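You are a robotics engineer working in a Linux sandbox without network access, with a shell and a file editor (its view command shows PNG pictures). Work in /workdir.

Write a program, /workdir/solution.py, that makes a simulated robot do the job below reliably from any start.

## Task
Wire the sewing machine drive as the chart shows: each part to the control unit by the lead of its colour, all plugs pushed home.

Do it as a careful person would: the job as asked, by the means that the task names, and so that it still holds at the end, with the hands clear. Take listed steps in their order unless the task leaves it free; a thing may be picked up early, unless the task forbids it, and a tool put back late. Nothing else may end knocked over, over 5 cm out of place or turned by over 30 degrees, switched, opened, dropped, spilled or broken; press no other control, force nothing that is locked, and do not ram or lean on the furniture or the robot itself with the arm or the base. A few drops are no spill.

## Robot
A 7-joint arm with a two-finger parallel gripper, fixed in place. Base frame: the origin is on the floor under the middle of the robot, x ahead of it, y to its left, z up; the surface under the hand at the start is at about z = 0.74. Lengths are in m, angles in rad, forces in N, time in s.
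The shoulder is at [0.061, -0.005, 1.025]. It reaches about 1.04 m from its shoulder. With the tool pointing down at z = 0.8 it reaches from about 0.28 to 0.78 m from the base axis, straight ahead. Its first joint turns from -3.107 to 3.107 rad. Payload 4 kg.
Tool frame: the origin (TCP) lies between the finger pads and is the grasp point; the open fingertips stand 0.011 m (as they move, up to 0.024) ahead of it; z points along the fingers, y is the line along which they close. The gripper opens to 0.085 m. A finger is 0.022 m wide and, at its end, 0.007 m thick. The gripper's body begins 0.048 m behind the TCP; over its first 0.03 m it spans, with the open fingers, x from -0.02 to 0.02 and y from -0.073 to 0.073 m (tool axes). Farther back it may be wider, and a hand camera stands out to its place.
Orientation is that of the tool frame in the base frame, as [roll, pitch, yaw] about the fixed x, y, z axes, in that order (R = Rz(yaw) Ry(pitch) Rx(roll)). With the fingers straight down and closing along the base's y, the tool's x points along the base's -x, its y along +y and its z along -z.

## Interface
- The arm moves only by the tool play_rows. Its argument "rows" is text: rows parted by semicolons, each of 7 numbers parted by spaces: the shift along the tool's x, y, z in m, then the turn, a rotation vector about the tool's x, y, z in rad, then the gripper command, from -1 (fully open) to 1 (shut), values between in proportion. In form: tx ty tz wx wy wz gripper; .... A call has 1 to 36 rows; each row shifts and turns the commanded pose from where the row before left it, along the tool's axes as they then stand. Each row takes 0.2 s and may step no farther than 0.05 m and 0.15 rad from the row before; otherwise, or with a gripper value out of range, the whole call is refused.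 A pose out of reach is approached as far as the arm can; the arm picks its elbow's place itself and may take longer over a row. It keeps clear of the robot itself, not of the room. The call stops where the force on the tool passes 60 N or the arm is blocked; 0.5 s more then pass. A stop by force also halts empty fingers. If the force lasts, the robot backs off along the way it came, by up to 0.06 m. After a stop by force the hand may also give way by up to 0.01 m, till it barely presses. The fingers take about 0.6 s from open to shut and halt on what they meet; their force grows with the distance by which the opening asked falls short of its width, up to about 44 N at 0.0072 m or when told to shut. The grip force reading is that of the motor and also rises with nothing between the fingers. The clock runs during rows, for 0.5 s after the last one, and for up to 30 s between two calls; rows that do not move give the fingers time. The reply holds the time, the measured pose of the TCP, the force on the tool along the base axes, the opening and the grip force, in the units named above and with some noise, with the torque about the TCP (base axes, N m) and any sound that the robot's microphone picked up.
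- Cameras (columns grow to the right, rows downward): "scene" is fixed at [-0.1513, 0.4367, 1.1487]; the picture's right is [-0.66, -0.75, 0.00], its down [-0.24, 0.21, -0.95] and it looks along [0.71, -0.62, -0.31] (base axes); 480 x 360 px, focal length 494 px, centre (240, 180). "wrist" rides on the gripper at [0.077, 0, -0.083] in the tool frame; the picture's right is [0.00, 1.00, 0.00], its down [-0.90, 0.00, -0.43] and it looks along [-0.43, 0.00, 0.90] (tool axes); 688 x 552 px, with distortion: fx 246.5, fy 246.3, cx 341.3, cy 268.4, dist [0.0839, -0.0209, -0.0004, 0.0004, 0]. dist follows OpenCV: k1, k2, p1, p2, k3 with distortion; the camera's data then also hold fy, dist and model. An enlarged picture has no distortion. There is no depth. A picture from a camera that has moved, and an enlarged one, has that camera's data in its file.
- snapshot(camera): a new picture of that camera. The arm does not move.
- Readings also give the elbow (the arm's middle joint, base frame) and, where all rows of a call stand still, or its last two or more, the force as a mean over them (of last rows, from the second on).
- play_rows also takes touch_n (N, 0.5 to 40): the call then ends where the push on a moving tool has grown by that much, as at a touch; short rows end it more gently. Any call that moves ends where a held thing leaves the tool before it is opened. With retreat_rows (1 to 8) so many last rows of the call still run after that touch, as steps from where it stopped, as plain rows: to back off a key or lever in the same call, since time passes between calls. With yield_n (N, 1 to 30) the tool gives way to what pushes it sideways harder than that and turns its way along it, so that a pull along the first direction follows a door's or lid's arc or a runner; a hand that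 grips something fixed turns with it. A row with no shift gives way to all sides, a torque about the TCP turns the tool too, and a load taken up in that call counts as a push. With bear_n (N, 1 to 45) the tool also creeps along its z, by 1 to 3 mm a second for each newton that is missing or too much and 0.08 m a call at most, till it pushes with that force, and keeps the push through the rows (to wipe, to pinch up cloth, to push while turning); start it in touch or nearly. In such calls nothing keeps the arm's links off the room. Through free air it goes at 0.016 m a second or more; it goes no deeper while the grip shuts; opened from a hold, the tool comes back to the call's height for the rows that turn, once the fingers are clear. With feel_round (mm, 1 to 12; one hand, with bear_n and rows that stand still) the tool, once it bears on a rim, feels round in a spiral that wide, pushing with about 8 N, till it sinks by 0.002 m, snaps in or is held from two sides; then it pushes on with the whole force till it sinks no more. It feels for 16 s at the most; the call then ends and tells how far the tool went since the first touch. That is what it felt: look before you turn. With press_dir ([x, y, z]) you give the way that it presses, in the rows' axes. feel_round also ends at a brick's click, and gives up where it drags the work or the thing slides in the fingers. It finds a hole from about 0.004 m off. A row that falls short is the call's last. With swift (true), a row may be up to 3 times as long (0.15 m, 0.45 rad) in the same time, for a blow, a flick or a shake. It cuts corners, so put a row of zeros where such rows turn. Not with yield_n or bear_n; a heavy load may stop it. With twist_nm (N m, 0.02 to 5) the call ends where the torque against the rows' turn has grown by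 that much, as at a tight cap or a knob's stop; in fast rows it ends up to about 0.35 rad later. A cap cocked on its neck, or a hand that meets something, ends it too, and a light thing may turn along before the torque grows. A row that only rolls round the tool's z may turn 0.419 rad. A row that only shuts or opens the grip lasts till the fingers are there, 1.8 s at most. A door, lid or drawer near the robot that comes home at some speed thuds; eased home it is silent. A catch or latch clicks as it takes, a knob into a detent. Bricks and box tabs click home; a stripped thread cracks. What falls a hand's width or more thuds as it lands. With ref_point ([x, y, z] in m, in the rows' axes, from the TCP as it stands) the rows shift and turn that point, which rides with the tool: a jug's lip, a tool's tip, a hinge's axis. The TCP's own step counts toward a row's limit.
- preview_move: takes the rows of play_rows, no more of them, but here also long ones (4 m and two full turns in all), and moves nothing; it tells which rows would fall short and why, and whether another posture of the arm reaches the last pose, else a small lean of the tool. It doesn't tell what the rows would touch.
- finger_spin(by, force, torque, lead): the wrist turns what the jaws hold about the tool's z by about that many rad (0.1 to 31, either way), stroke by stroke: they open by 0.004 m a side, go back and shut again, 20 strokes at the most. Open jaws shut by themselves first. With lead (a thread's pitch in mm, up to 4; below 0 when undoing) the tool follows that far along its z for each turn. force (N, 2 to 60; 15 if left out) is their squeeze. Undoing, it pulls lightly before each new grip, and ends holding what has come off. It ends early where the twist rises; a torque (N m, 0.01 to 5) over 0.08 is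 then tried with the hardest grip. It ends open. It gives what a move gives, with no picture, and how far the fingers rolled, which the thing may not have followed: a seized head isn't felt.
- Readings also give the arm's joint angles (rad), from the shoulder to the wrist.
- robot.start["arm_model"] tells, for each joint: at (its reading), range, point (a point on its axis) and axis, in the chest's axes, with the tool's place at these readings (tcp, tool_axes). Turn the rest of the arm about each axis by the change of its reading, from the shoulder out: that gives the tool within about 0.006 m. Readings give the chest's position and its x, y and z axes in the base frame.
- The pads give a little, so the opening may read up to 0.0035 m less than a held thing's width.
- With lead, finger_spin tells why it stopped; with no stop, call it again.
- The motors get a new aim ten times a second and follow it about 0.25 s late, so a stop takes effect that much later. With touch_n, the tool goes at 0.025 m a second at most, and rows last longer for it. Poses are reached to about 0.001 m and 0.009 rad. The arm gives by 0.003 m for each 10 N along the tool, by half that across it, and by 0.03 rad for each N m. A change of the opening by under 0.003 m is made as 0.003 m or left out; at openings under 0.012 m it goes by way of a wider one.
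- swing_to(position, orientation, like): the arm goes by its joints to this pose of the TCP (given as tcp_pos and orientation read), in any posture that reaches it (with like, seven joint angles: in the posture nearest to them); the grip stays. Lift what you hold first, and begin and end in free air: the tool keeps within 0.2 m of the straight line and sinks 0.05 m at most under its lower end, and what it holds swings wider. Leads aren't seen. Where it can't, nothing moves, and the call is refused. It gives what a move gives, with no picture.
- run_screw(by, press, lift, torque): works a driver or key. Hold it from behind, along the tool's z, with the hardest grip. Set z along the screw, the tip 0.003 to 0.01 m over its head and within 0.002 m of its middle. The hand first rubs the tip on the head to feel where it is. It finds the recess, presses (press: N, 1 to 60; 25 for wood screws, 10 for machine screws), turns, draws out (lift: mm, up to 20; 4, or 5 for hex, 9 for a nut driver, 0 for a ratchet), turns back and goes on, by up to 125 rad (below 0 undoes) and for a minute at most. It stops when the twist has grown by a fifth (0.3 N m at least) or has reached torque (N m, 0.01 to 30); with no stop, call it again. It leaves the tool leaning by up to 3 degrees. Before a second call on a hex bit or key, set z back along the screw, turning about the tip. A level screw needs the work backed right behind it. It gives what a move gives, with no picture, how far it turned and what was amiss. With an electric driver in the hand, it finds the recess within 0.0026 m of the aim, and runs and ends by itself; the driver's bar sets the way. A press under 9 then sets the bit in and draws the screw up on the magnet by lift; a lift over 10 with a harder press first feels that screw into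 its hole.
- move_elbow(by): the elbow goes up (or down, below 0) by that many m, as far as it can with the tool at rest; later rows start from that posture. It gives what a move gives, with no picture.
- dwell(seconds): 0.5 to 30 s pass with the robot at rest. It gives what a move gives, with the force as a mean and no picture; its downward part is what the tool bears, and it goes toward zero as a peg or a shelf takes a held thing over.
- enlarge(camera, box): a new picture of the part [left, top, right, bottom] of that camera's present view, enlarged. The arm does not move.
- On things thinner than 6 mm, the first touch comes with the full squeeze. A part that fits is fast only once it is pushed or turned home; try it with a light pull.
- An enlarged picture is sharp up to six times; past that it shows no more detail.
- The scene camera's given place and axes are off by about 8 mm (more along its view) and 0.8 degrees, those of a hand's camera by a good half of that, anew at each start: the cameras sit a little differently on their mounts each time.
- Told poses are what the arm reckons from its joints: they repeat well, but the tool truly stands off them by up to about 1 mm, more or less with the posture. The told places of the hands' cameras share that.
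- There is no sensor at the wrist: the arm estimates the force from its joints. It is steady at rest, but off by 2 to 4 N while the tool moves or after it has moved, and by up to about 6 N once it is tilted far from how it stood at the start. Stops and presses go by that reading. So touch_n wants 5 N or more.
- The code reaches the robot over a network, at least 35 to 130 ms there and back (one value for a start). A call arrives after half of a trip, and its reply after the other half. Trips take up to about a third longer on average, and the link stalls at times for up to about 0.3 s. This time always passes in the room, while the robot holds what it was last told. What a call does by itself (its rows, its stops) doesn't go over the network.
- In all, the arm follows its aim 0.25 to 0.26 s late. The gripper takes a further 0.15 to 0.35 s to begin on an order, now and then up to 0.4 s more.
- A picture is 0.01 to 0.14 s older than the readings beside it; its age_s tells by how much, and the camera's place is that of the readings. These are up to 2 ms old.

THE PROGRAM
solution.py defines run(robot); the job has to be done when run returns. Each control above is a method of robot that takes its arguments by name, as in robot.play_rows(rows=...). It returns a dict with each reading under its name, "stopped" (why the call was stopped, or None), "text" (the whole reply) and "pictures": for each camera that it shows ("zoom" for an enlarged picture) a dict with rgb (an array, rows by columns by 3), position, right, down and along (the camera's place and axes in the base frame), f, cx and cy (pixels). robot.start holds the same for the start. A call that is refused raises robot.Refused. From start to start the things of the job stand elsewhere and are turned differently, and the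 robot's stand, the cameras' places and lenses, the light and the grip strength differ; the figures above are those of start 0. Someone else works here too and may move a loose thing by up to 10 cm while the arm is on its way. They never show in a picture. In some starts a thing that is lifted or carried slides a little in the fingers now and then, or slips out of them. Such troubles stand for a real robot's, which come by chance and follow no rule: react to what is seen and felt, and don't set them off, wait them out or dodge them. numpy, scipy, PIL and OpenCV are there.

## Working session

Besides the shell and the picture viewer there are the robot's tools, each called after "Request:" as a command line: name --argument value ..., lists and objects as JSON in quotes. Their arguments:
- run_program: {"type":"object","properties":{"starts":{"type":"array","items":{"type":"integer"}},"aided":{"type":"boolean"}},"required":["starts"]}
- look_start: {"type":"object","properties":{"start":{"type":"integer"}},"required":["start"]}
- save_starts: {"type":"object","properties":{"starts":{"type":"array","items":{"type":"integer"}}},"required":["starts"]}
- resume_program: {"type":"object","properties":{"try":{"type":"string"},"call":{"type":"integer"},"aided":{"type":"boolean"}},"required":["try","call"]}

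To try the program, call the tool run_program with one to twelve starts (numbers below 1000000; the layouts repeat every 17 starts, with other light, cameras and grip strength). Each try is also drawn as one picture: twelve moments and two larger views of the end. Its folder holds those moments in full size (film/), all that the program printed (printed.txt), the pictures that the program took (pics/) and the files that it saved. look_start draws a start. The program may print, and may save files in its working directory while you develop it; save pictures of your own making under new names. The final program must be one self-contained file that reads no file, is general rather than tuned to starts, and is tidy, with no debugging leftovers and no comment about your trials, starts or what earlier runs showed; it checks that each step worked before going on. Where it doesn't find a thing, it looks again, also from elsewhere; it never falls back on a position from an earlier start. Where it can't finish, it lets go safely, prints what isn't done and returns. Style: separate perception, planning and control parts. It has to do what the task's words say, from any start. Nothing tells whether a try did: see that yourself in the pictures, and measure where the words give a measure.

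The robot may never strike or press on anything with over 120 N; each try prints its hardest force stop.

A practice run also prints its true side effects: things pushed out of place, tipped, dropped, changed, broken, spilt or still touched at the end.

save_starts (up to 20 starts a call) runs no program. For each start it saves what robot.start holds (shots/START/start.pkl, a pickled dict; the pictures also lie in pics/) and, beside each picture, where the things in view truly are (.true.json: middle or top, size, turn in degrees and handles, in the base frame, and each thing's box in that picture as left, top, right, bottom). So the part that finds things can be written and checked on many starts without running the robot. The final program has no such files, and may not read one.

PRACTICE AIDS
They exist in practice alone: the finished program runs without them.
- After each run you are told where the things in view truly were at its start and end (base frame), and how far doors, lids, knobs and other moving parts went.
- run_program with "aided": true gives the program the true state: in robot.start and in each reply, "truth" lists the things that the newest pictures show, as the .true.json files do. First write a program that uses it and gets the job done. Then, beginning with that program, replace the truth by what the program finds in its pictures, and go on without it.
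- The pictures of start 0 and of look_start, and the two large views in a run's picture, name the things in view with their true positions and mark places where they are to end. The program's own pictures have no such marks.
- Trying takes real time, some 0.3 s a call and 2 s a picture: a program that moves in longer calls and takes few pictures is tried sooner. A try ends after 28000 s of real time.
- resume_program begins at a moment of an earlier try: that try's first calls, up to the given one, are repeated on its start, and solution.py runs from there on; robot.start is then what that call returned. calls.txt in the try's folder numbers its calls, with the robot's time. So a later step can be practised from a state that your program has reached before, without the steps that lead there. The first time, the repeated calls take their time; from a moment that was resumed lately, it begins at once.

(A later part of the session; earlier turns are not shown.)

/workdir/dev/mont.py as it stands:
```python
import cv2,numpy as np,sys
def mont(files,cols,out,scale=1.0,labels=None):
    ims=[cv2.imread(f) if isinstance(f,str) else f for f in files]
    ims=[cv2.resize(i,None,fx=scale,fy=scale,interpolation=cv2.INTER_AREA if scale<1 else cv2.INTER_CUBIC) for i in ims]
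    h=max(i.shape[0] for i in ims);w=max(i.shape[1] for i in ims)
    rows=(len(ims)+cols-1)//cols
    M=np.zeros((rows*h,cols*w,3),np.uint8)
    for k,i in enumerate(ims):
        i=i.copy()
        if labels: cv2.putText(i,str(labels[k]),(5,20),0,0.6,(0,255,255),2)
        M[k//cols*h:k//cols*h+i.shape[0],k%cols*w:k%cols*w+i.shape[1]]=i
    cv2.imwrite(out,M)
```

```bash
cd /workdir; cat > dev/lib0.py <<'E'
import numpy as np, cv2, pickle, time
from scipy.spatial.transform import Rotation as Rot

def pose_of(r):
    return np.array(r['tcp_pos'],float), Rot.from_euler('xyz', r['orientation']).as_matrix()

def tool_R(heading, lean, flip=False):
    """tool x toward heading (horizontal) when lean=0; lean tilts z toward heading"""
    f=np.array([np.cos(heading),np.sin(heading),0.]); up=np.array([0,0,1.])
    z=f*np.sin(lean)-up*np.cos(lean)
    x=f*np.cos(lean)+up*np.sin(lean)
    if flip: x=-x
    return np.column_stack([x,np.cross(z,x),z])

class Arm:
    def __init__(s,robot):
        s.robot=robot; s.r=robot.start; s.g=-1; s.n=0
    def pose(s): return pose_of(s.r)
    def rows_to(s,p,R,step=0.045,astep=0.14,p0=None,R0=None):
        if p0 is None: p0,R0=s.pose()
        rv=Rot.from_matrix(R0.T@R).as_rotvec()
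        n=max(1,int(np.ceil(max(np.linalg.norm(p-p0)/step,np.linalg.norm(rv)/astep))))
        rows=[];Rc=R0
        for i in range(n):
            d=Rc.T@(p-p0)/n
            rows.append(list(d)+list(rv/n)+[s.g])
            Rc=Rc@Rot.from_rotvec(rv/n).as_matrix()
        return rows
    def play(s,rows,**k):
        for i in range(0,len(rows),36):
            t='; '.join(' '.join('%.6f'%v for v in r) for r in rows[i:i+36])
            t0=time.time()
            s.r=s.robot.play_rows(rows=t,**k)
            print('play',len(rows),k,'real %.1f'%(time.time()-t0),list(s.r.get('pictures',{}).keys()),s.r['text'].replace('\n',' | '))
        return s.r
    def go(s,p,R,**k):
        return s.play(s.rows_to(np.array(p,float),R),**k)
    def swing(s,p,R,like=None):
        k={} if like is None else {'like':list(like)}
        s.r=s.robot.swing_to(position=[float(v) for v in p],orientation=[float(v) for v in Rot.from_matrix(R).as_euler('xyz')],**k)
        print('swing',s.r['text'].replace('\n',' | '))
    def snap(s,name,box=None,cam='wrist'):
        t0=time.time()
        r=s.robot.snapshot(camera=cam) if box is None else s.robot.enlarge(camera=cam,box=[int(b) for b in box])
        print('snap',name,'real %.1f'%(time.time()-t0),r['text'].replace('\n',' | '))
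        pic=list(r['pictures'].values())[0]
        pickle.dump((pic,{k:v for k,v in s.r.items() if k!='pictures'},r.get('truth')),open(name+'.pkl','wb'))
        cv2.imwrite(name+'.png',pic['rgb'][:,:,::-1])
        return pic
E
cat dev/lib0.py > solution.py; cat >> solution.py <<'E'

def run(robot):
    a=Arm(robot)
    print([m for m in dir(robot) if not m.startswith('_')])
    a.swing([0.45,-0.1,1.0],tool_R(0,np.radians(45)))
    a.snap('a0')
    for i,y in enumerate([0.2,0.04,-0.11,-0.27,-0.40]):
        a.go([0.53,y,0.83],tool_R(0,np.radians(55)))
        a.snap('b%d'%i)
        a.snap('bz%d'%i,[220,80,460,272])
    a.go([0.45,-0.1,0.95],tool_R(0,np.radians(20)))
    for i,(x,y) in enumerate([(0.39,-0.154),(0.41,-0.29),(0.326,-0.225),(0.51,-0.26),(0.48,0.02)]):
        a.go([x-0.02,y,0.83],tool_R(0,np.radians(25)))
        a.snap('c%d'%i)
        a.snap('cz%d'%i,[240,150,440,310])
E
```

```text
(no output)
```

Request:
run_program --starts '[0]' --aided true

```text
start 0: the program ran to its end; ended at 29 s after 33 calls; force stops 0; side effects: none; picture: runs/003_start0/film.png
truly, at the start (base frame, m): green lead middle [0.446, -0.425, 0.743]; green plug middle [0.39, -0.296, 0.746], turned 14.0 degrees; green plug middle [0.434, -0.284, 0.746], turned 14.0 degrees; blue lead middle [0.332, -0.365, 0.743]; blue plug middle [0.303, -0.225, 0.746], turned 2.0 degrees; blue plug middle [0.349, -0.224, 0.746], turned 2.0 degrees; yellow lead middle [0.409, -0.016, 0.743]; yellow plug middle [0.369, -0.149, 0.746], turned 166.0 degrees; yellow plug middle [0.413, -0.16, 0.746], turned 166.0 degrees; white lead middle [0.465, 0.156, 0.743]; white plug middle [0.462, 0.017, 0.746], turned -172.0 degrees; white plug middle [0.507, 0.023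, 0.746], turned -172.0 degrees; red lead middle [0.542, -0.388, 0.743]; red plug middle [0.493, -0.273, 0.746], turned 35.0 degrees; red plug middle [0.531, -0.246, 0.746], turned 35.0 degrees; wiring chart middle [0.823, -0.114, 0.873], turned -85.0 degrees
truly, at the end (base frame, m): green lead middle [0.446, -0.425, 0.743]; green plug middle [0.39, -0.296, 0.746], turned 14.0 degrees; green plug middle [0.434, -0.284, 0.746], turned 14.0 degrees; blue lead middle [0.332, -0.365, 0.743]; blue plug middle [0.303, -0.225, 0.746], turned 2.0 degrees; blue plug middle [0.349, -0.224, 0.746], turned 2.0 degrees; yellow lead middle [0.409, -0.016, 0.743]; yellow plug middle [0.369, -0.149, 0.746], turned 166.0 degrees; yellow plug middle [0.413, -0.16, 0.746], turned 166.0 degrees; white lead middle [0.465, 0.156, 0.743]; white plug middle [0.462, 0.017, 0.746], turned -172.0 degrees; white plug middle [0.507, 0.023, 0.746], turned -172.0 degrees; red lead middle [0.542, -0.388, 0.743]; red plug middle [0.493, -0.273, 0.746], turned 35.0 degrees; red plug middle [0.531, -0.246, 0.746], turned 35.0 degrees; wiring chart middle [0.823, -0.114, 0.873], turned -85.0 degrees
2, -4.014] | chest position: [-0.0001, 0.0002, 1.0246] | chest axes: [[1.0, 0.0, 0.0], [0.0, 1.0, 0.0], [0.0, 0.0, 1.0]]
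snap c0 real 0.7 taken
snap cz0 real 0.5 3.47 times; it has an f, cx and cy of its own
play 4 {} real 1.3 [] clock: 22.5 | tcp_pos: [0.3912, -0.2893, 0.8314] | orientation: [3.14, -0.44, -0.002] | ft_force: [-1.6, 0.6, 0.8] | wrist_torque: [0.01, -0.28, -0.02] | grip_width: 0.0851 | grip_force: 0.0 | joint angles: [1.363, -1.573, 1.276, 2.178, 1.58, 1.41, -0.414] | elbow: [-0.017, -0.4141, 1.0302] | joints allow a turn about the tool's z of: [2.618, -3.316] | chest position: [-0.0001, 0.0002, 1.0246] | chest axes: [[1.0, 0.0, 0.0], [0.0, 1.0, 0.0], [0.0, 0.0, 1.0]]
snap c1 real 0.6 taken
snap cz1 real 0.5 3.47 times; it has an f, cx and cy of its own
play 3 {} real 0.7 [] clock: 24.1 | tcp_pos: [0.305, -0.2258, 0.8292] | orientation: [3.142, -0.435, 0.005] | ft_force: [0.0, 0.1, 2.1] | wrist_torque: [0.02, 0.11, -0.1] | grip_width: 0.0851 | grip_force: 0.1 | joint angles: [1.213, -1.557, 1.196, 2.478, 1.497, 1.421, -0.572] | elbow: [-0.0791, -0.3968, 1.0369] | joints allow a turn about the tool's z of: [2.443, -3.665] | chest position: [-0.0001, 0.0002, 1.0246] | chest axes: [[1.0, 0.0, 0.0], [0.0, 1.0, 0.0], [0.0, 0.0, 1.0]]
snap c2 real 0.6 taken
snap cz2 real 0.4 3.47 times; it has an f, cx and cy of its own
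play 5 {} real 1.0 [] clock: 26.1 | tcp_pos: [0.4905, -0.2596, 0.8301] | orientation: [-3.141, -0.433, 0.0] | ft_force: [-2.1, -0.3, 1.0] | wrist_torque: [0.02, -0.18, 0.06] | grip_width: 0.0851 | grip_force: 0.1 | joint angles: [1.637, -1.541, 1.337, 2.03, 1.66, 1.395, -0.541] | elbow: [0.0979, -0.4191, 1.0441] | joints allow a turn about the tool's z of: [2.443, -3.491] | chest position: [-0.0001, 0.0002, 1.0246] | chest axes: [[1.0, 0.0001, 0.0], [-0.0001, 1.0, 0.0], [0.0, 0.0, 1.0]]
snap c3 real 0.6 taken
snap cz3 real 0.5 3.47 times; it has an f, cx and cy of its own
play 7 {} real 1.1 [] clock: 28.4 | tcp_pos: [0.4596, 0.0206, 0.8296] | orientation: [3.136, -0.438, 0.0] | ft_force: [-0.8, -1.6, 2.2] | wrist_torque: [0.25, 0.06, 0.13] | grip_width: 0.0851 | grip_force: 0.0 | joint angles: [2.323, -1.347, 1.405, 2.433, 1.738, 1.541, -1.646] | elbow: [0.347, -0.292, 1.1239] | joints allow a turn about the tool's z of: [1.396, -4.712] | chest position: [-0.0001, 0.0002, 1.0246] | chest axes: [[1.0, 0.0, 0.0], [0.0, 1.0, 0.0], [0.0, 0.0, 1.0]]
snap c4 real 0.6 taken
snap cz4 real 0.5 3.47 times; it has an f, cx and cy of its own
```

```bash
cd /workdir; ls runs/003_start0 runs/003_start0/*/ | head -120; cut -c1-330 runs/003_start0/printed.txt | head -30; cat runs/003_start0/calls.txt | cut -c1-200 | head
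```

```text
runs/003_start0:
a0.pkl
a0.png
b0.pkl
b0.png
b1.pkl
b1.png
b2.pkl
b2.png
b3.pkl
b3.png
b4.pkl
b4.png
bz0.pkl
bz0.png
bz1.pkl
bz1.png
bz2.pkl
bz2.png
bz3.pkl
bz3.png
bz4.pkl
bz4.png
c0.pkl
c0.png
c1.pkl
c1.png
c2.pkl
c2.png
c3.pkl
c3.png
c4.pkl
c4.png
calls.txt
cz0.pkl
cz0.png
cz1.pkl
cz1.png
cz2.pkl
cz2.png
cz3.pkl
cz3.png
cz4.pkl
cz4.png
film
film.png
pics
printed.txt
solution.py

runs/003_start0/film/:
00_0s.png
01_0s.png
02_6s.png
03_6s.png
04_15s.png
05_15s.png
06_20s.png
07_20s.png
08_26s.png
09_26s.png
10_29s.png
11_29s.png

runs/003_start0/pics/:
000_scene.json
000_scene.png
000_wrist.json
000_wrist.png
003_wrist.json
003_wrist.png
005_wrist.json
005_wrist.png
006_zoom.json
006_zoom.png
008_wrist.json
008_wrist.png
009_zoom.json
009_zoom.png
011_wrist.json
011_wrist.png
012_zoom.json
012_zoom.png
015_wrist.json
015_wrist.png
016_zoom.json
016_zoom.png
018_wrist.json
018_wrist.png
019_zoom.json
019_zoom.png
023_wrist.json
023_wrist.png
024_zoom.json
024_zoom.png
026_wrist.json
026_wrist.png
027_zoom.json
027_zoom.png
029_wrist.json
029_wrist.png
030_zoom.json
030_zoom.png
033_wrist.json
033_wrist.png
034_zoom.json
034_zoom.png
036_wrist.json
036_wrist.png
037_zoom.json
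037_zoom.png
['Refused', 'start']
swing clock: 6.0 | tcp_pos: [0.4504, -0.1, 1.0002] | orientation: [-3.136, -0.784, -0.005] | ft_force: [-1.8, -1.2, 1.9] | wrist_torque: [0.2, -0.03, 0.34] | grip_width: 0.0851 | grip_force: 0.1 | joint angles: [1.215, -0.606, 1.213, 2.443, 1.464, 0.433, -1.08] | elbow: [-0.013, -0.223, 1.374] | chest position: [-0.0001, 0.0002,
snap a0 real 0.7 taken
play 8 {} real 1.2 [] clock: 8.0 | tcp_pos: [0.4601, -0.0617, 0.9779] | orientation: [-3.142, -0.808, 0.002] | ft_force: [-1.2, 0.7, -0.2] | wrist_torque: [0.11, -0.16, -0.03] | grip_width: 0.0851 | grip_force: 0.0 | joint angles: [1.538, -0.719, 1.255, 2.534, 1.798, 0.716, -1.529] | elbow: [0.061, -0.2729, 1.3452] | out of reac
snap b0 real 0.6 taken
snap bz0 real 0.5 2.92 times; it has an f, cx and cy of its own
play 5 {} real 0.5 [] clock: 9.0 | tcp_pos: [0.4614, -0.0608, 0.9777] | orientation: [-3.142, -0.808, 0.002] | ft_force: [-2.1, 1.3, 1.3] | wrist_torque: [0.0, -0.02, -0.16] | grip_width: 0.0851 | grip_force: 0.1 | joint angles: [1.557, -0.737, 1.251, 2.532, 1.792, 0.742, -1.525] | elbow: [0.0661, -0.2781, 1.341] | out of reach,
snap b1 real 0.6 taken
snap bz1 real 0.4 2.92 times; it has an f, cx and cy of its own
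play 4 {} real 0.8 [] clock: 10.7 | tcp_pos: [0.4628, -0.0621, 0.9758] | orientation: [-3.142, -0.808, 0.002] | ft_force: [-2.5, 0.3, 1.8] | wrist_torque: [0.08, -0.04, 0.1] | grip_width: 0.0851 | grip_force: 0.1 | joint angles: [1.642, -0.876, 1.19, 2.531, 1.756, 0.934, -1.485] | elbow: [0.0919, -0.318, 1.2991] | out of reach, 
snap b2 real 0.5 taken
snap bz2 real 0.4 2.92 times; it has an f, cx and cy of its own
play 6 {} real 2.1 [] clock: 14.7 | tcp_pos: [0.5293, -0.2699, 0.829] | orientation: [-3.14, -0.958, 0.001] | ft_force: [-1.9, 1.1, 1.4] | wrist_torque: [-0.11, 0.13, 0.11] | grip_width: 0.0851 | grip_force: 0.1 | joint angles: [1.499, -2.093, 1.159, 2.225, 2.133, 1.285, -0.335] | elbow: [0.043, -0.3668, 0.82] | joints allow a t
snap b3 real 0.7 taken
snap bz3 real 0.4 2.92 times; it has an f, cx and cy of its own
play 3 {} real 0.8 [] clock: 16.2 | tcp_pos: [0.5299, -0.4001, 0.8308] | orientation: [-3.14, -0.96, 0.0] | ft_force: [-1.7, 3.2, 2.6] | wrist_torque: [-0.2, 0.22, -0.14] | grip_width: 0.0851 | grip_force: 0.1 | joint angles: [1.354, -1.902, 1.288, 1.859, 1.801, 0.963, 0.028] | elbow: [-0.0161, -0.393, 0.894] | joints allow a tu
snap b4 real 0.5 taken
snap bz4 real 0.5 2.92 times; it has an f, cx and cy of its own
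play 8 {} real 1.4 [] clock: 18.7 | tcp_pos: [0.4507, -0.1003, 0.9498] | orientation: [3.137, -0.347, -0.003] | ft_force: [-0.3, -2.1, 0.9] | wrist_torque: [0.22, -0.14, 0.19] | grip_width: 0.0851 | grip_force: 0.1 | joint angles: [1.859, -1.138, 1.136, 2.145, 1.269, 1.478, -0.993] | elbow: [0.177, -0.361, 1.2061] | joints allow
play 4 {} real 0.9 [] clock: 20.1 | tcp_pos: [0.3705, -0.1533, 0.8291] | orientation: [-3.135, -0.436, -0.005] | ft_force: [-1.7, -0.4, 2.5] | wrist_torque: [0.1, -0.06, -0.09] | grip_width: 0.0851 | grip_force: 0.0 | joint angles: [1.573, -1.468, 1.253, 2.529, 1.614, 1.422, -1.007] | elbow: [0.0711, -0.4181, 1.0739] | joints al
snap c0 real 0.7 taken
snap cz0 real 0.5 3.47 times; it has an f, cx and cy of its own
play 4 {} real 1.3 [] clock: 22.5 | tcp_pos: [0.3912, -0.2893, 0.8314] | orientation: [3.14, -0.44, -0.002] | ft_force: [-1.6, 0.6, 0.8] | wrist_torque: [0.01, -0.28, -0.02] | grip_width: 0.0851 | grip_force: 0.0 | joint angles: [1.363, -1.573, 1.276, 2.178, 1.58, 1.41, -0.414] | elbow: [-0.017, -0.4141, 1.0302] | joints allow a
snap c1 real 0.6 taken
snap cz1 real 0.5 3.47 times; it has an f, cx and cy of its own
play 3 {} real 0.7 [] clock: 24.1 | tcp_pos: [0.305, -0.2258, 0.8292] | orientation: [3.142, -0.435, 0.005] | ft_force: [0.0, 0.1, 2.1] | wrist_torque: [0.02, 0.11, -0.1] | grip_width: 0.0851 | grip_force: 0.1 | joint angles: [1.213, -1.557, 1.196, 2.478, 1.497, 1.421, -0.572] | elbow: [-0.0791, -0.3968, 1.0369] | joints allow a
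snap c2 real 0.6 taken
snap cz2 real 0.4 3.47 times; it has an f, cx and cy of its own
play 5 {} real 1.0 [] clock: 26.1 | tcp_pos: [0.4905, -0.2596, 0.8301] | orientation: [-3.141, -0.433, 0.0] | ft_force: [-2.1, -0.3, 1.0] | wrist_torque: [0.02, -0.18, 0.06] | grip_width: 0.0851 | grip_force: 0.1 | joint angles: [1.637, -1.541, 1.337, 2.03, 1.66, 1.395, -0.541] | elbow: [0.0979, -0.4191, 1.0441] | joints allow a
snap c3 real 0.6 taken
1 6.0 s swing_to
2 6.1 s snapshot
3 8.0 s play_rows
4 8.1 s snapshot
5 8.2 s enlarge
6 9.0 s play_rows
7 9.1 s snapshot
8 9.2 s enlarge
9 10.7 s play_rows
10 10.8 s snapshot
```

View /workdir/runs/003_start0/film.png

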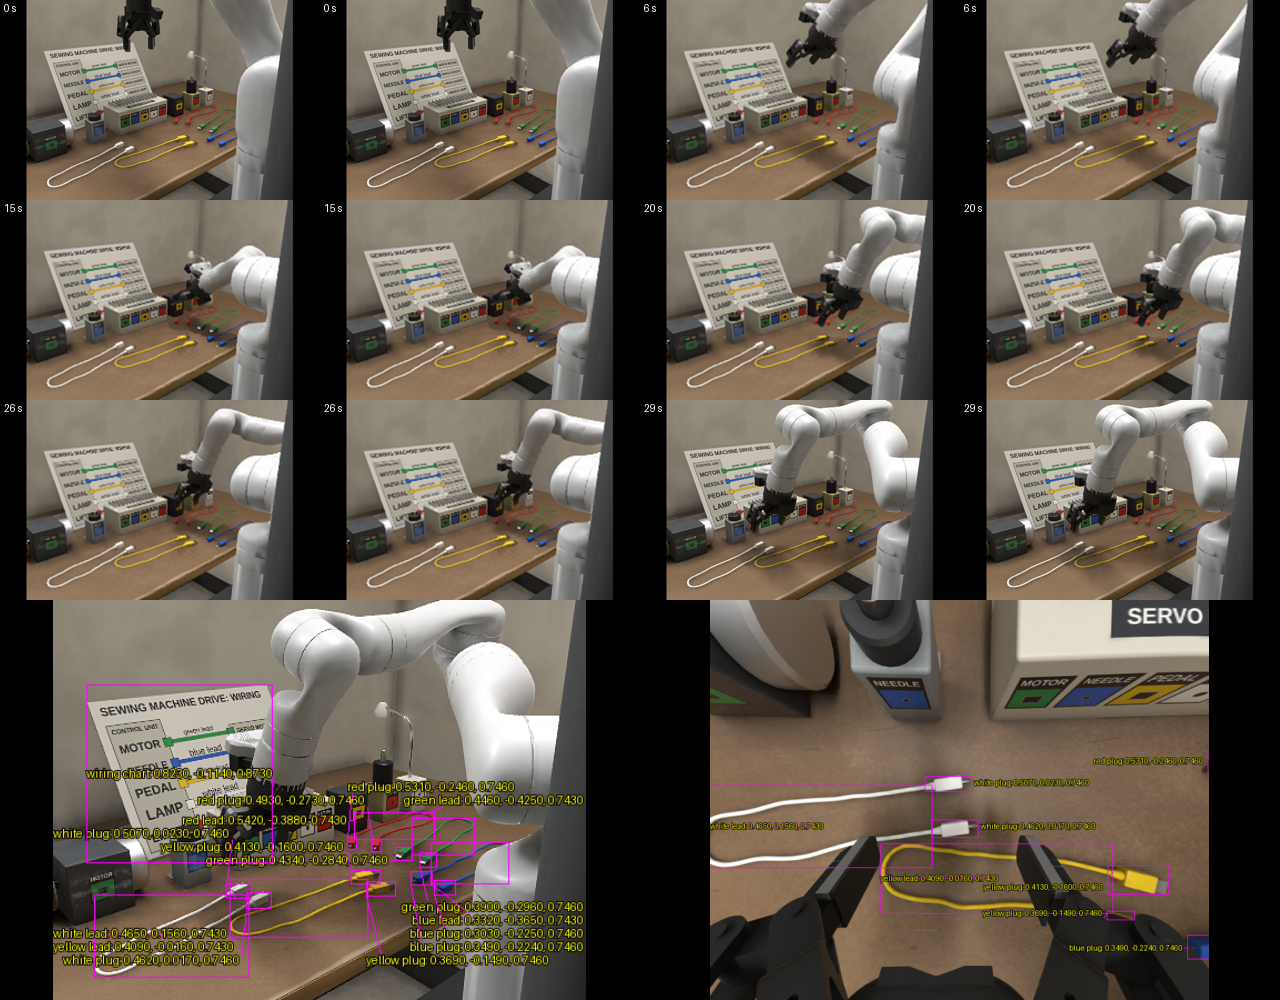

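```bash
cd /workdir; sed -n 4p runs/003_start0/printed.txt; python3 -c "
import sys;sys.path.insert(0,'dev')
from mont import *
d='runs/003_start0/'
mont([d+n+'.png' for n in ['b3','bz3','b4','bz4']],2,'dev/m1.png')
mont([d+n+'.png' for n in ['c0','cz0','c1','cz1','c3','cz3']],2,'dev/m2.png',0.8)
print(cv2.imread(d+'bz3.png').shape)
"
```

```text
play 8 {} real 1.2 [] clock: 8.0 | tcp_pos: [0.4601, -0.0617, 0.9779] | orientation: [-3.142, -0.808, 0.002] | ft_force: [-1.2, 0.7, -0.2] | wrist_torque: [0.11, -0.16, -0.03] | grip_width: 0.0851 | grip_force: 0.0 | joint angles: [1.538, -0.719, 1.255, 2.534, 1.798, 0.716, -1.529] | elbow: [0.061, -0.2729, 1.3452] | out of reach, approached as far as the arm can: row 2 (row 2: joint 4 at its end (1 is at the shoulder); short by 0.043 m and 0.017 rad) | joints allow a turn about the tool's z of: [1.571, -5.76] | chest position: [-0.0001, 0.0002, 1.0246] | chest axes: [[1.0, 0.0, 0.0], [0.0, 1.0, 0.0], [0.0, 0.0, 1.0]]
(548, 688, 3)
```

View /workdir/dev/m1.png

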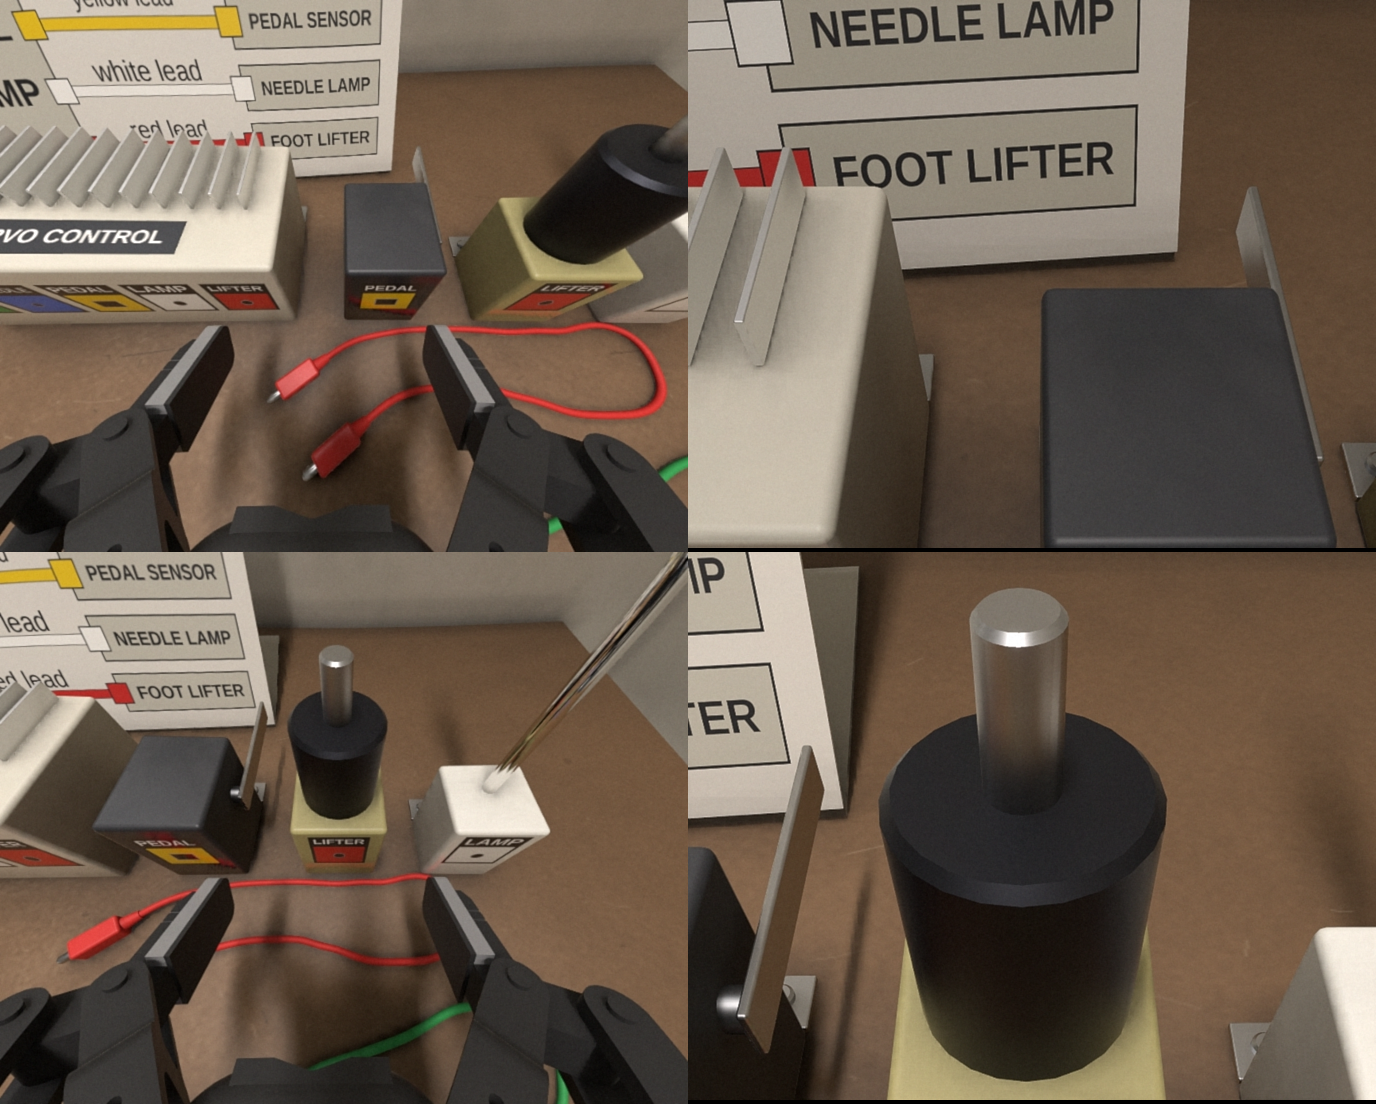

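View /workdir/dev/m2.png

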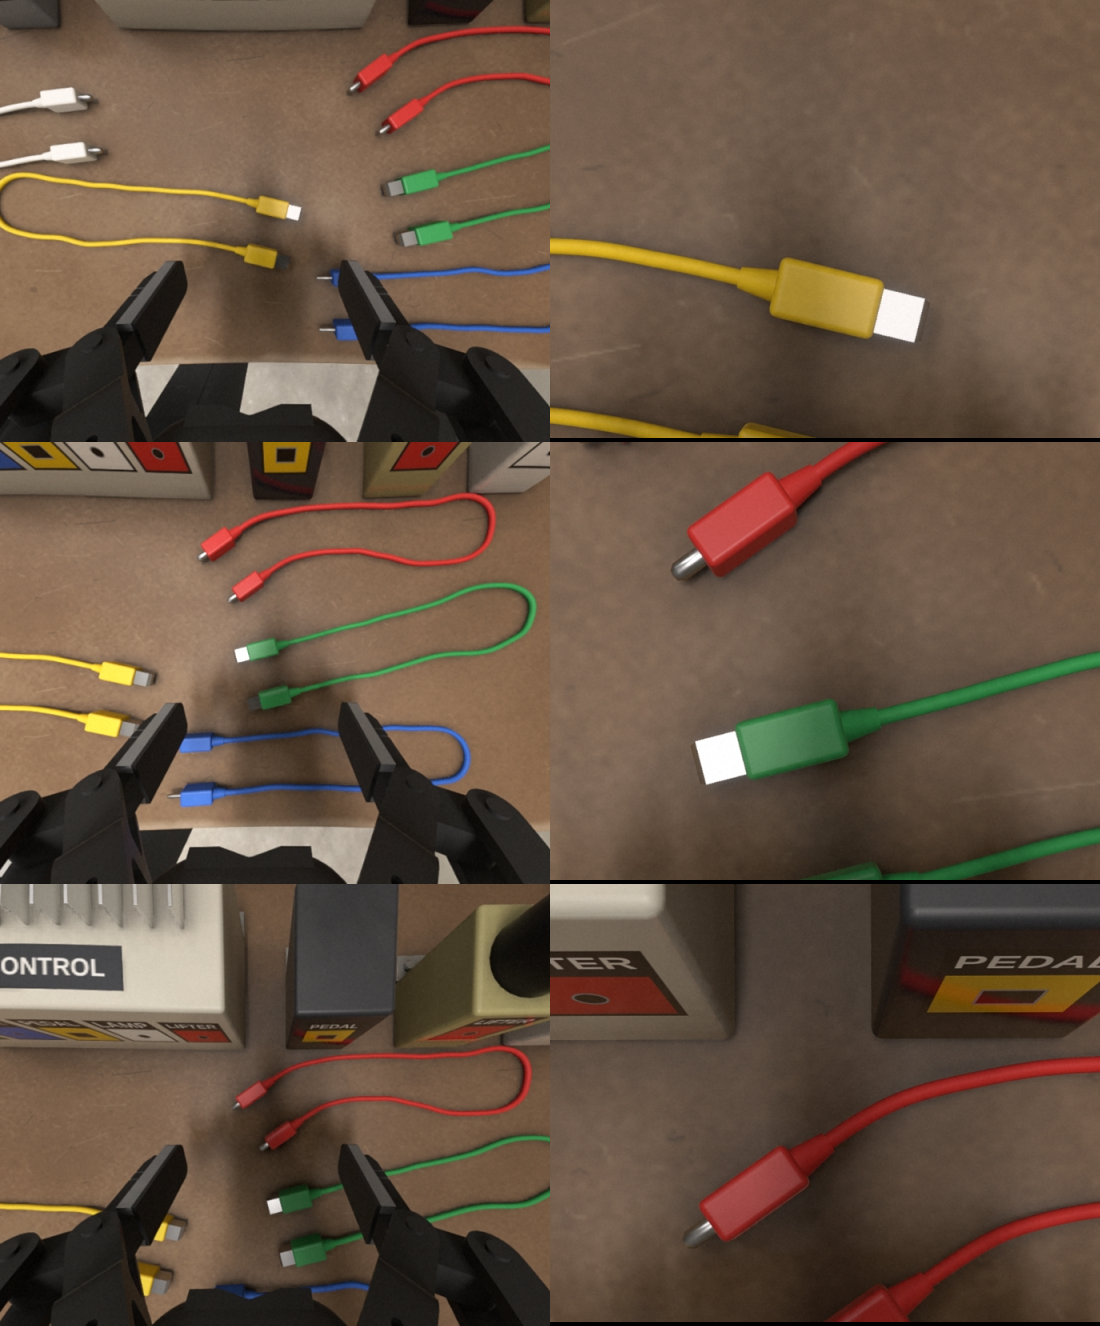

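```bash
cd /workdir; cat dev/lib0.py > solution.py; cat >> solution.py <<'E'

def run(robot):
    a=Arm(robot)
    a.go([0.45,-0.1,0.95],tool_R(0,0,True))
    a.snap('a0')
    a.go([0.50,-0.1,0.86],tool_R(0,np.radians(15),True))
    a.snap('a1')
    a.g=0.6
    for i,y in enumerate([0.2,0.06,-0.05,-0.16,-0.29,-0.38,-0.47]):
        a.go([0.50,y,0.80],tool_R(0,np.radians(20),True))
        a.snap('b%d'%i)
        a.snap('bz%d'%i,[240,300,440,460])
        a.g=-1
        a.go([0.50,y,0.80],tool_R(0,np.radians(20),True))
        a.snap('c%d'%i)
        a.snap('cz%d'%i,[240,300,440,460])
E
```

```text
(no output)
```

Request:
run_program --starts '[0]'

```text
start 0: the program ran to its end; ended at 24 s after 46 calls; force stops 0; side effects: none; picture: runs/004_start0/film.png
truly, at the start (base frame, m): green lead middle [0.446, -0.425, 0.743]; green plug middle [0.39, -0.296, 0.746], turned 14.0 degrees; green plug middle [0.434, -0.284, 0.746], turned 14.0 degrees; blue lead middle [0.332, -0.365, 0.743]; blue plug middle [0.303, -0.225, 0.746], turned 2.0 degrees; blue plug middle [0.349, -0.224, 0.746], turned 2.0 degrees; yellow lead middle [0.409, -0.016, 0.743]; yellow plug middle [0.369, -0.149, 0.746], turned 166.0 degrees; yellow plug middle [0.413, -0.16, 0.746], turned 166.0 degrees; white lead middle [0.465, 0.156, 0.743]; white plug middle [0.462, 0.017, 0.746], turned -172.0 degrees; white plug middle [0.507, 0.023, 0.746], turned -172.0 degrees; red lead middle [0.542, -0.388, 0.743]; red plug middle [0.493, -0.273, 0.746], turned 35.0 degrees; red plug middle [0.531, -0.246, 0.746], turned 35.0 degrees; wiring chart middle [0.823, -0.114, 0.873], turned -85.0 degrees
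truly, at the end (base frame, m): green lead middle [0.446, -0.425, 0.743]; green plug middle [0.39, -0.296, 0.746], turned 14.0 degrees; green plug middle [0.434, -0.284, 0.746], turned 14.0 degrees; blue lead middle [0.332, -0.365, 0.743]; blue plug middle [0.303, -0.225, 0.746], turned 2.0 degrees; blue plug middle [0.349, -0.224, 0.746], turned 2.0 degrees; yellow lead middle [0.409, -0.016, 0.743]; yellow plug middle [0.369, -0.149, 0.746], turned 166.0 degrees; yellow plug middle [0.413, -0.16, 0.746], turned 166.0 degrees; white lead middle [0.465, 0.156, 0.743]; white plug middle [0.462, 0.017, 0.746], turned -172.0 degrees; white plug middle [0.507, 0.023, 0.746], turned -172.0 degrees; red lead middle [0.542, -0.388, 0.743]; red plug middle [0.493, -0.273, 0.746], turned 35.0 degrees; red plug middle [0.531, -0.246, 0.746], turned 35.0 degrees
 -6.283] | chest position: [-0.0001, 0.0002, 1.0246] | chest axes: [[1.0, 0.0, 0.0], [0.0, 1.0, 0.0], [0.0, 0.0, 1.0]]
snap c4 real 0.6 taken
snap cz4 real 0.5 3.49 times; it has an f, cx and cy of its own
play 3 {} real 0.8 [] clock: 20.3 | tcp_pos: [0.5, -0.3802, 0.7998] | orientation: [3.138, 0.344, -3.136] | ft_force: [-2.0, 0.0, 2.3] | wrist_torque: [0.08, -0.16, -0.16] | grip_width: 0.0851 | grip_force: 0.1 | joint angles: [-0.752, 0.784, 0.162, 1.625, -0.679, 0.621, -1.745] | elbow: [0.2739, -0.2069, 1.322] | joints allow a turn about the tool's z of: [1.571, -6.283] | chest position: [-0.0001, 0.0002, 1.0246] | chest axes: [[1.0, -0.0001, 0.0], [0.0001, 1.0, 0.0], [0.0, 0.0, 1.0]]
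snap b5 real 0.6 taken
snap bz5 real 0.5 3.49 times; it has an f, cx and cy of its own
play 1 {} real 0.7 [] clock: 21.6 | tcp_pos: [0.501, -0.3796, 0.801] | orientation: [3.142, 0.349, 3.138] | ft_force: [-0.6, -0.6, 2.7] | wrist_torque: [0.17, -0.01, -0.11] | grip_width: 0.0851 | grip_force: 0.0 | joint angles: [-0.75, 0.778, 0.161, 1.634, -0.686, 0.611, -1.747] | elbow: [0.2732, -0.2059, 1.3239] | joints allow a turn about the tool's z of: [1.571, -6.283] | chest position: [-0.0001, 0.0002, 1.0246] | chest axes: [[1.0, 0.0, 0.0], [0.0, 1.0, 0.0], [0.0, 0.0, 1.0]]
snap c5 real 0.7 taken
snap cz5 real 0.5 3.49 times; it has an f, cx and cy of its own
play 3 {} real 0.7 [] clock: 23.0 | tcp_pos: [0.4993, -0.4703, 0.7993] | orientation: [3.138, 0.348, 3.14] | ft_force: [-0.9, 0.7, 1.1] | wrist_torque: [-0.07, 0.06, -0.15] | grip_width: 0.0851 | grip_force: 0.1 | joint angles: [-0.843, 0.908, 0.213, 1.34, -0.648, 0.806, -1.749] | elbow: [0.277, -0.252, 1.283] | joints allow a turn about the tool's z of: [1.571, -5.934] | chest position: [-0.0001, 0.0002, 1.0246] | chest axes: [[1.0, 0.0, 0.0], [0.0, 1.0, 0.0], [0.0, 0.0, 1.0]]
snap b6 real 0.6 taken
snap bz6 real 0.5 3.49 times; it has an f, cx and cy of its own
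play 1 {} real 0.5 [] clock: 24.1 | tcp_pos: [0.5007, -0.4697, 0.8007] | orientation: [-3.142, 0.349, 3.14] | ft_force: [-1.3, -0.2, 0.7] | wrist_torque: [0.06, -0.07, -0.05] | grip_width: 0.0851 | grip_force: 0.0 | joint angles: [-0.84, 0.904, 0.213, 1.344, -0.649, 0.801, -1.752] | elbow: [0.277, -0.25, 1.2839] | joints allow a turn about the tool's z of: [1.571, -5.934] | chest position: [-0.0001, 0.0002, 1.0246] | chest axes: [[1.0, 0.0, 0.0], [0.0, 1.0, 0.0], [0.0, 0.0, 1.0]]
snap c6 real 0.6 taken
snap cz6 real 0.5 3.49 times; it has an f, cx and cy of its own
```

```bash
cd /workdir; grep play runs/004_start0/printed.txt | cut -d'|' -f2,3,8,10 | cut -c1-300; python3 -c "
import sys;sys.path.insert(0,'dev')
from mont import *
d='runs/004_start0/'
mont([d+n+'.png' for n in ['a1','c0','c1','c2','c3','c4']],2,'dev/m1.png',0.8)
mont([d+n+'.png' for n in ['cz0','cz1','cz2','cz3','cz4','cz6']],2,'dev/m2.png',0.8)
"
```

```text
 tcp_pos: [0.4487, -0.1, 0.9497] | orientation: [3.14, 0.004, 3.141] | joint angles: [0.297, 0.375, 0.749, 1.82, -0.293, 1.058, -2.58] | joints allow a turn about the tool's z of: [1.396, -6.283] 
 tcp_pos: [0.5009, -0.1003, 0.8597] | orientation: [-3.138, 0.255, 3.14] | joint angles: [0.127, 0.475, 0.538, 2.042, -0.661, 0.529, -2.26] | joints allow a turn about the tool's z of: [1.222, -6.283] 
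 tcp_pos: [0.4998, 0.1986, 0.8006] | orientation: [-3.141, 0.354, -3.14] | joint angles: [1.0, 0.689, 0.667, 2.066, -0.937, 0.29, -2.782] | joints allow a turn about the tool's z of: [0.524, -6.283] 
 tcp_pos: [0.5002, 0.2018, 0.7997] | orientation: [3.135, 0.347, 3.141] | joint angles: [1.025, 0.705, 0.709, 2.058, -0.995, 0.326, -2.733] | joints allow a turn about the tool's z of: [0.524, -6.283] 
 tcp_pos: [0.4991, 0.0599, 0.802] | orientation: [3.138, 0.349, -3.14] | joint angles: [0.374, 0.555, 0.272, 2.213, -1.124, 0.099, -2.199] | joints allow a turn about the tool's z of: [1.047, -6.283] 
 tcp_pos: [0.5001, 0.06, 0.7992] | orientation: [-3.131, 0.349, -3.136] | joint angles: [0.398, 0.565, 0.291, 2.21, -1.119, 0.094, -2.213] | joints allow a turn about the tool's z of: [1.047, -6.283] 
 tcp_pos: [0.4996, -0.0504, 0.8003] | orientation: [3.138, 0.347, 3.135] | joint angles: [-0.136, 0.552, 0.024, 2.21, -1.072, 0.075, -1.934] | joints allow a turn about the tool's z of: [1.571, -6.283] 
 tcp_pos: [0.5, -0.0489, 0.7988] | orientation: [-3.141, 0.347, -3.139] | joint angles: [-0.138, 0.557, 0.016, 2.208, -1.07, 0.07, -1.93] | joints allow a turn about the tool's z of: [1.571, -6.283] 
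 tcp_pos: [0.4994, -0.1614, 0.8002] | orientation: [-3.139, 0.352, -3.141] | joint angles: [-0.463, 0.59, -0.012, 2.108, -0.866, 0.187, -1.855] | joints allow a turn about the tool's z of: [1.571, -6.283] 
 tcp_pos: [0.5007, -0.1591, 0.8008] | orientation: [3.14, 0.347, 3.14] | joint angles: [-0.436, 0.59, 0.014, 2.101, -0.859, 0.206, -1.874] | joints allow a turn about the tool's z of: [1.571, -6.283] 
 tcp_pos: [0.4993, -0.2906, 0.7994] | orientation: [-3.14, 0.353, 3.14] | joint angles: [-0.648, 0.682, 0.105, 1.869, -0.77, 0.431, -1.74] | joints allow a turn about the tool's z of: [1.571, -6.283] 
 tcp_pos: [0.4999, -0.2895, 0.7998] | orientation: [-3.14, 0.353, 3.14] | joint angles: [-0.644, 0.682, 0.106, 1.871, -0.77, 0.428, -1.742] | joints allow a turn about the tool's z of: [1.571, -6.283] 
 tcp_pos: [0.5, -0.3802, 0.7998] | orientation: [3.138, 0.344, -3.136] | joint angles: [-0.752, 0.784, 0.162, 1.625, -0.679, 0.621, -1.745] | joints allow a turn about the tool's z of: [1.571, -6.283] 
 tcp_pos: [0.501, -0.3796, 0.801] | orientation: [3.142, 0.349, 3.138] | joint angles: [-0.75, 0.778, 0.161, 1.634, -0.686, 0.611, -1.747] | joints allow a turn about the tool's z of: [1.571, -6.283] 
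 tcp_pos: [0.4993, -0.4703, 0.7993] | orientation: [3.138, 0.348, 3.14] | joint angles: [-0.843, 0.908, 0.213, 1.34, -0.648, 0.806, -1.749] | joints allow a turn about the tool's z of: [1.571, -5.934] 
 tcp_pos: [0.5007, -0.4697, 0.8007] | orientation: [-3.142, 0.349, 3.14] | joint angles: [-0.84, 0.904, 0.213, 1.344, -0.649, 0.801, -1.752] | joints allow a turn about the tool's z of: [1.571, -5.934] 
```

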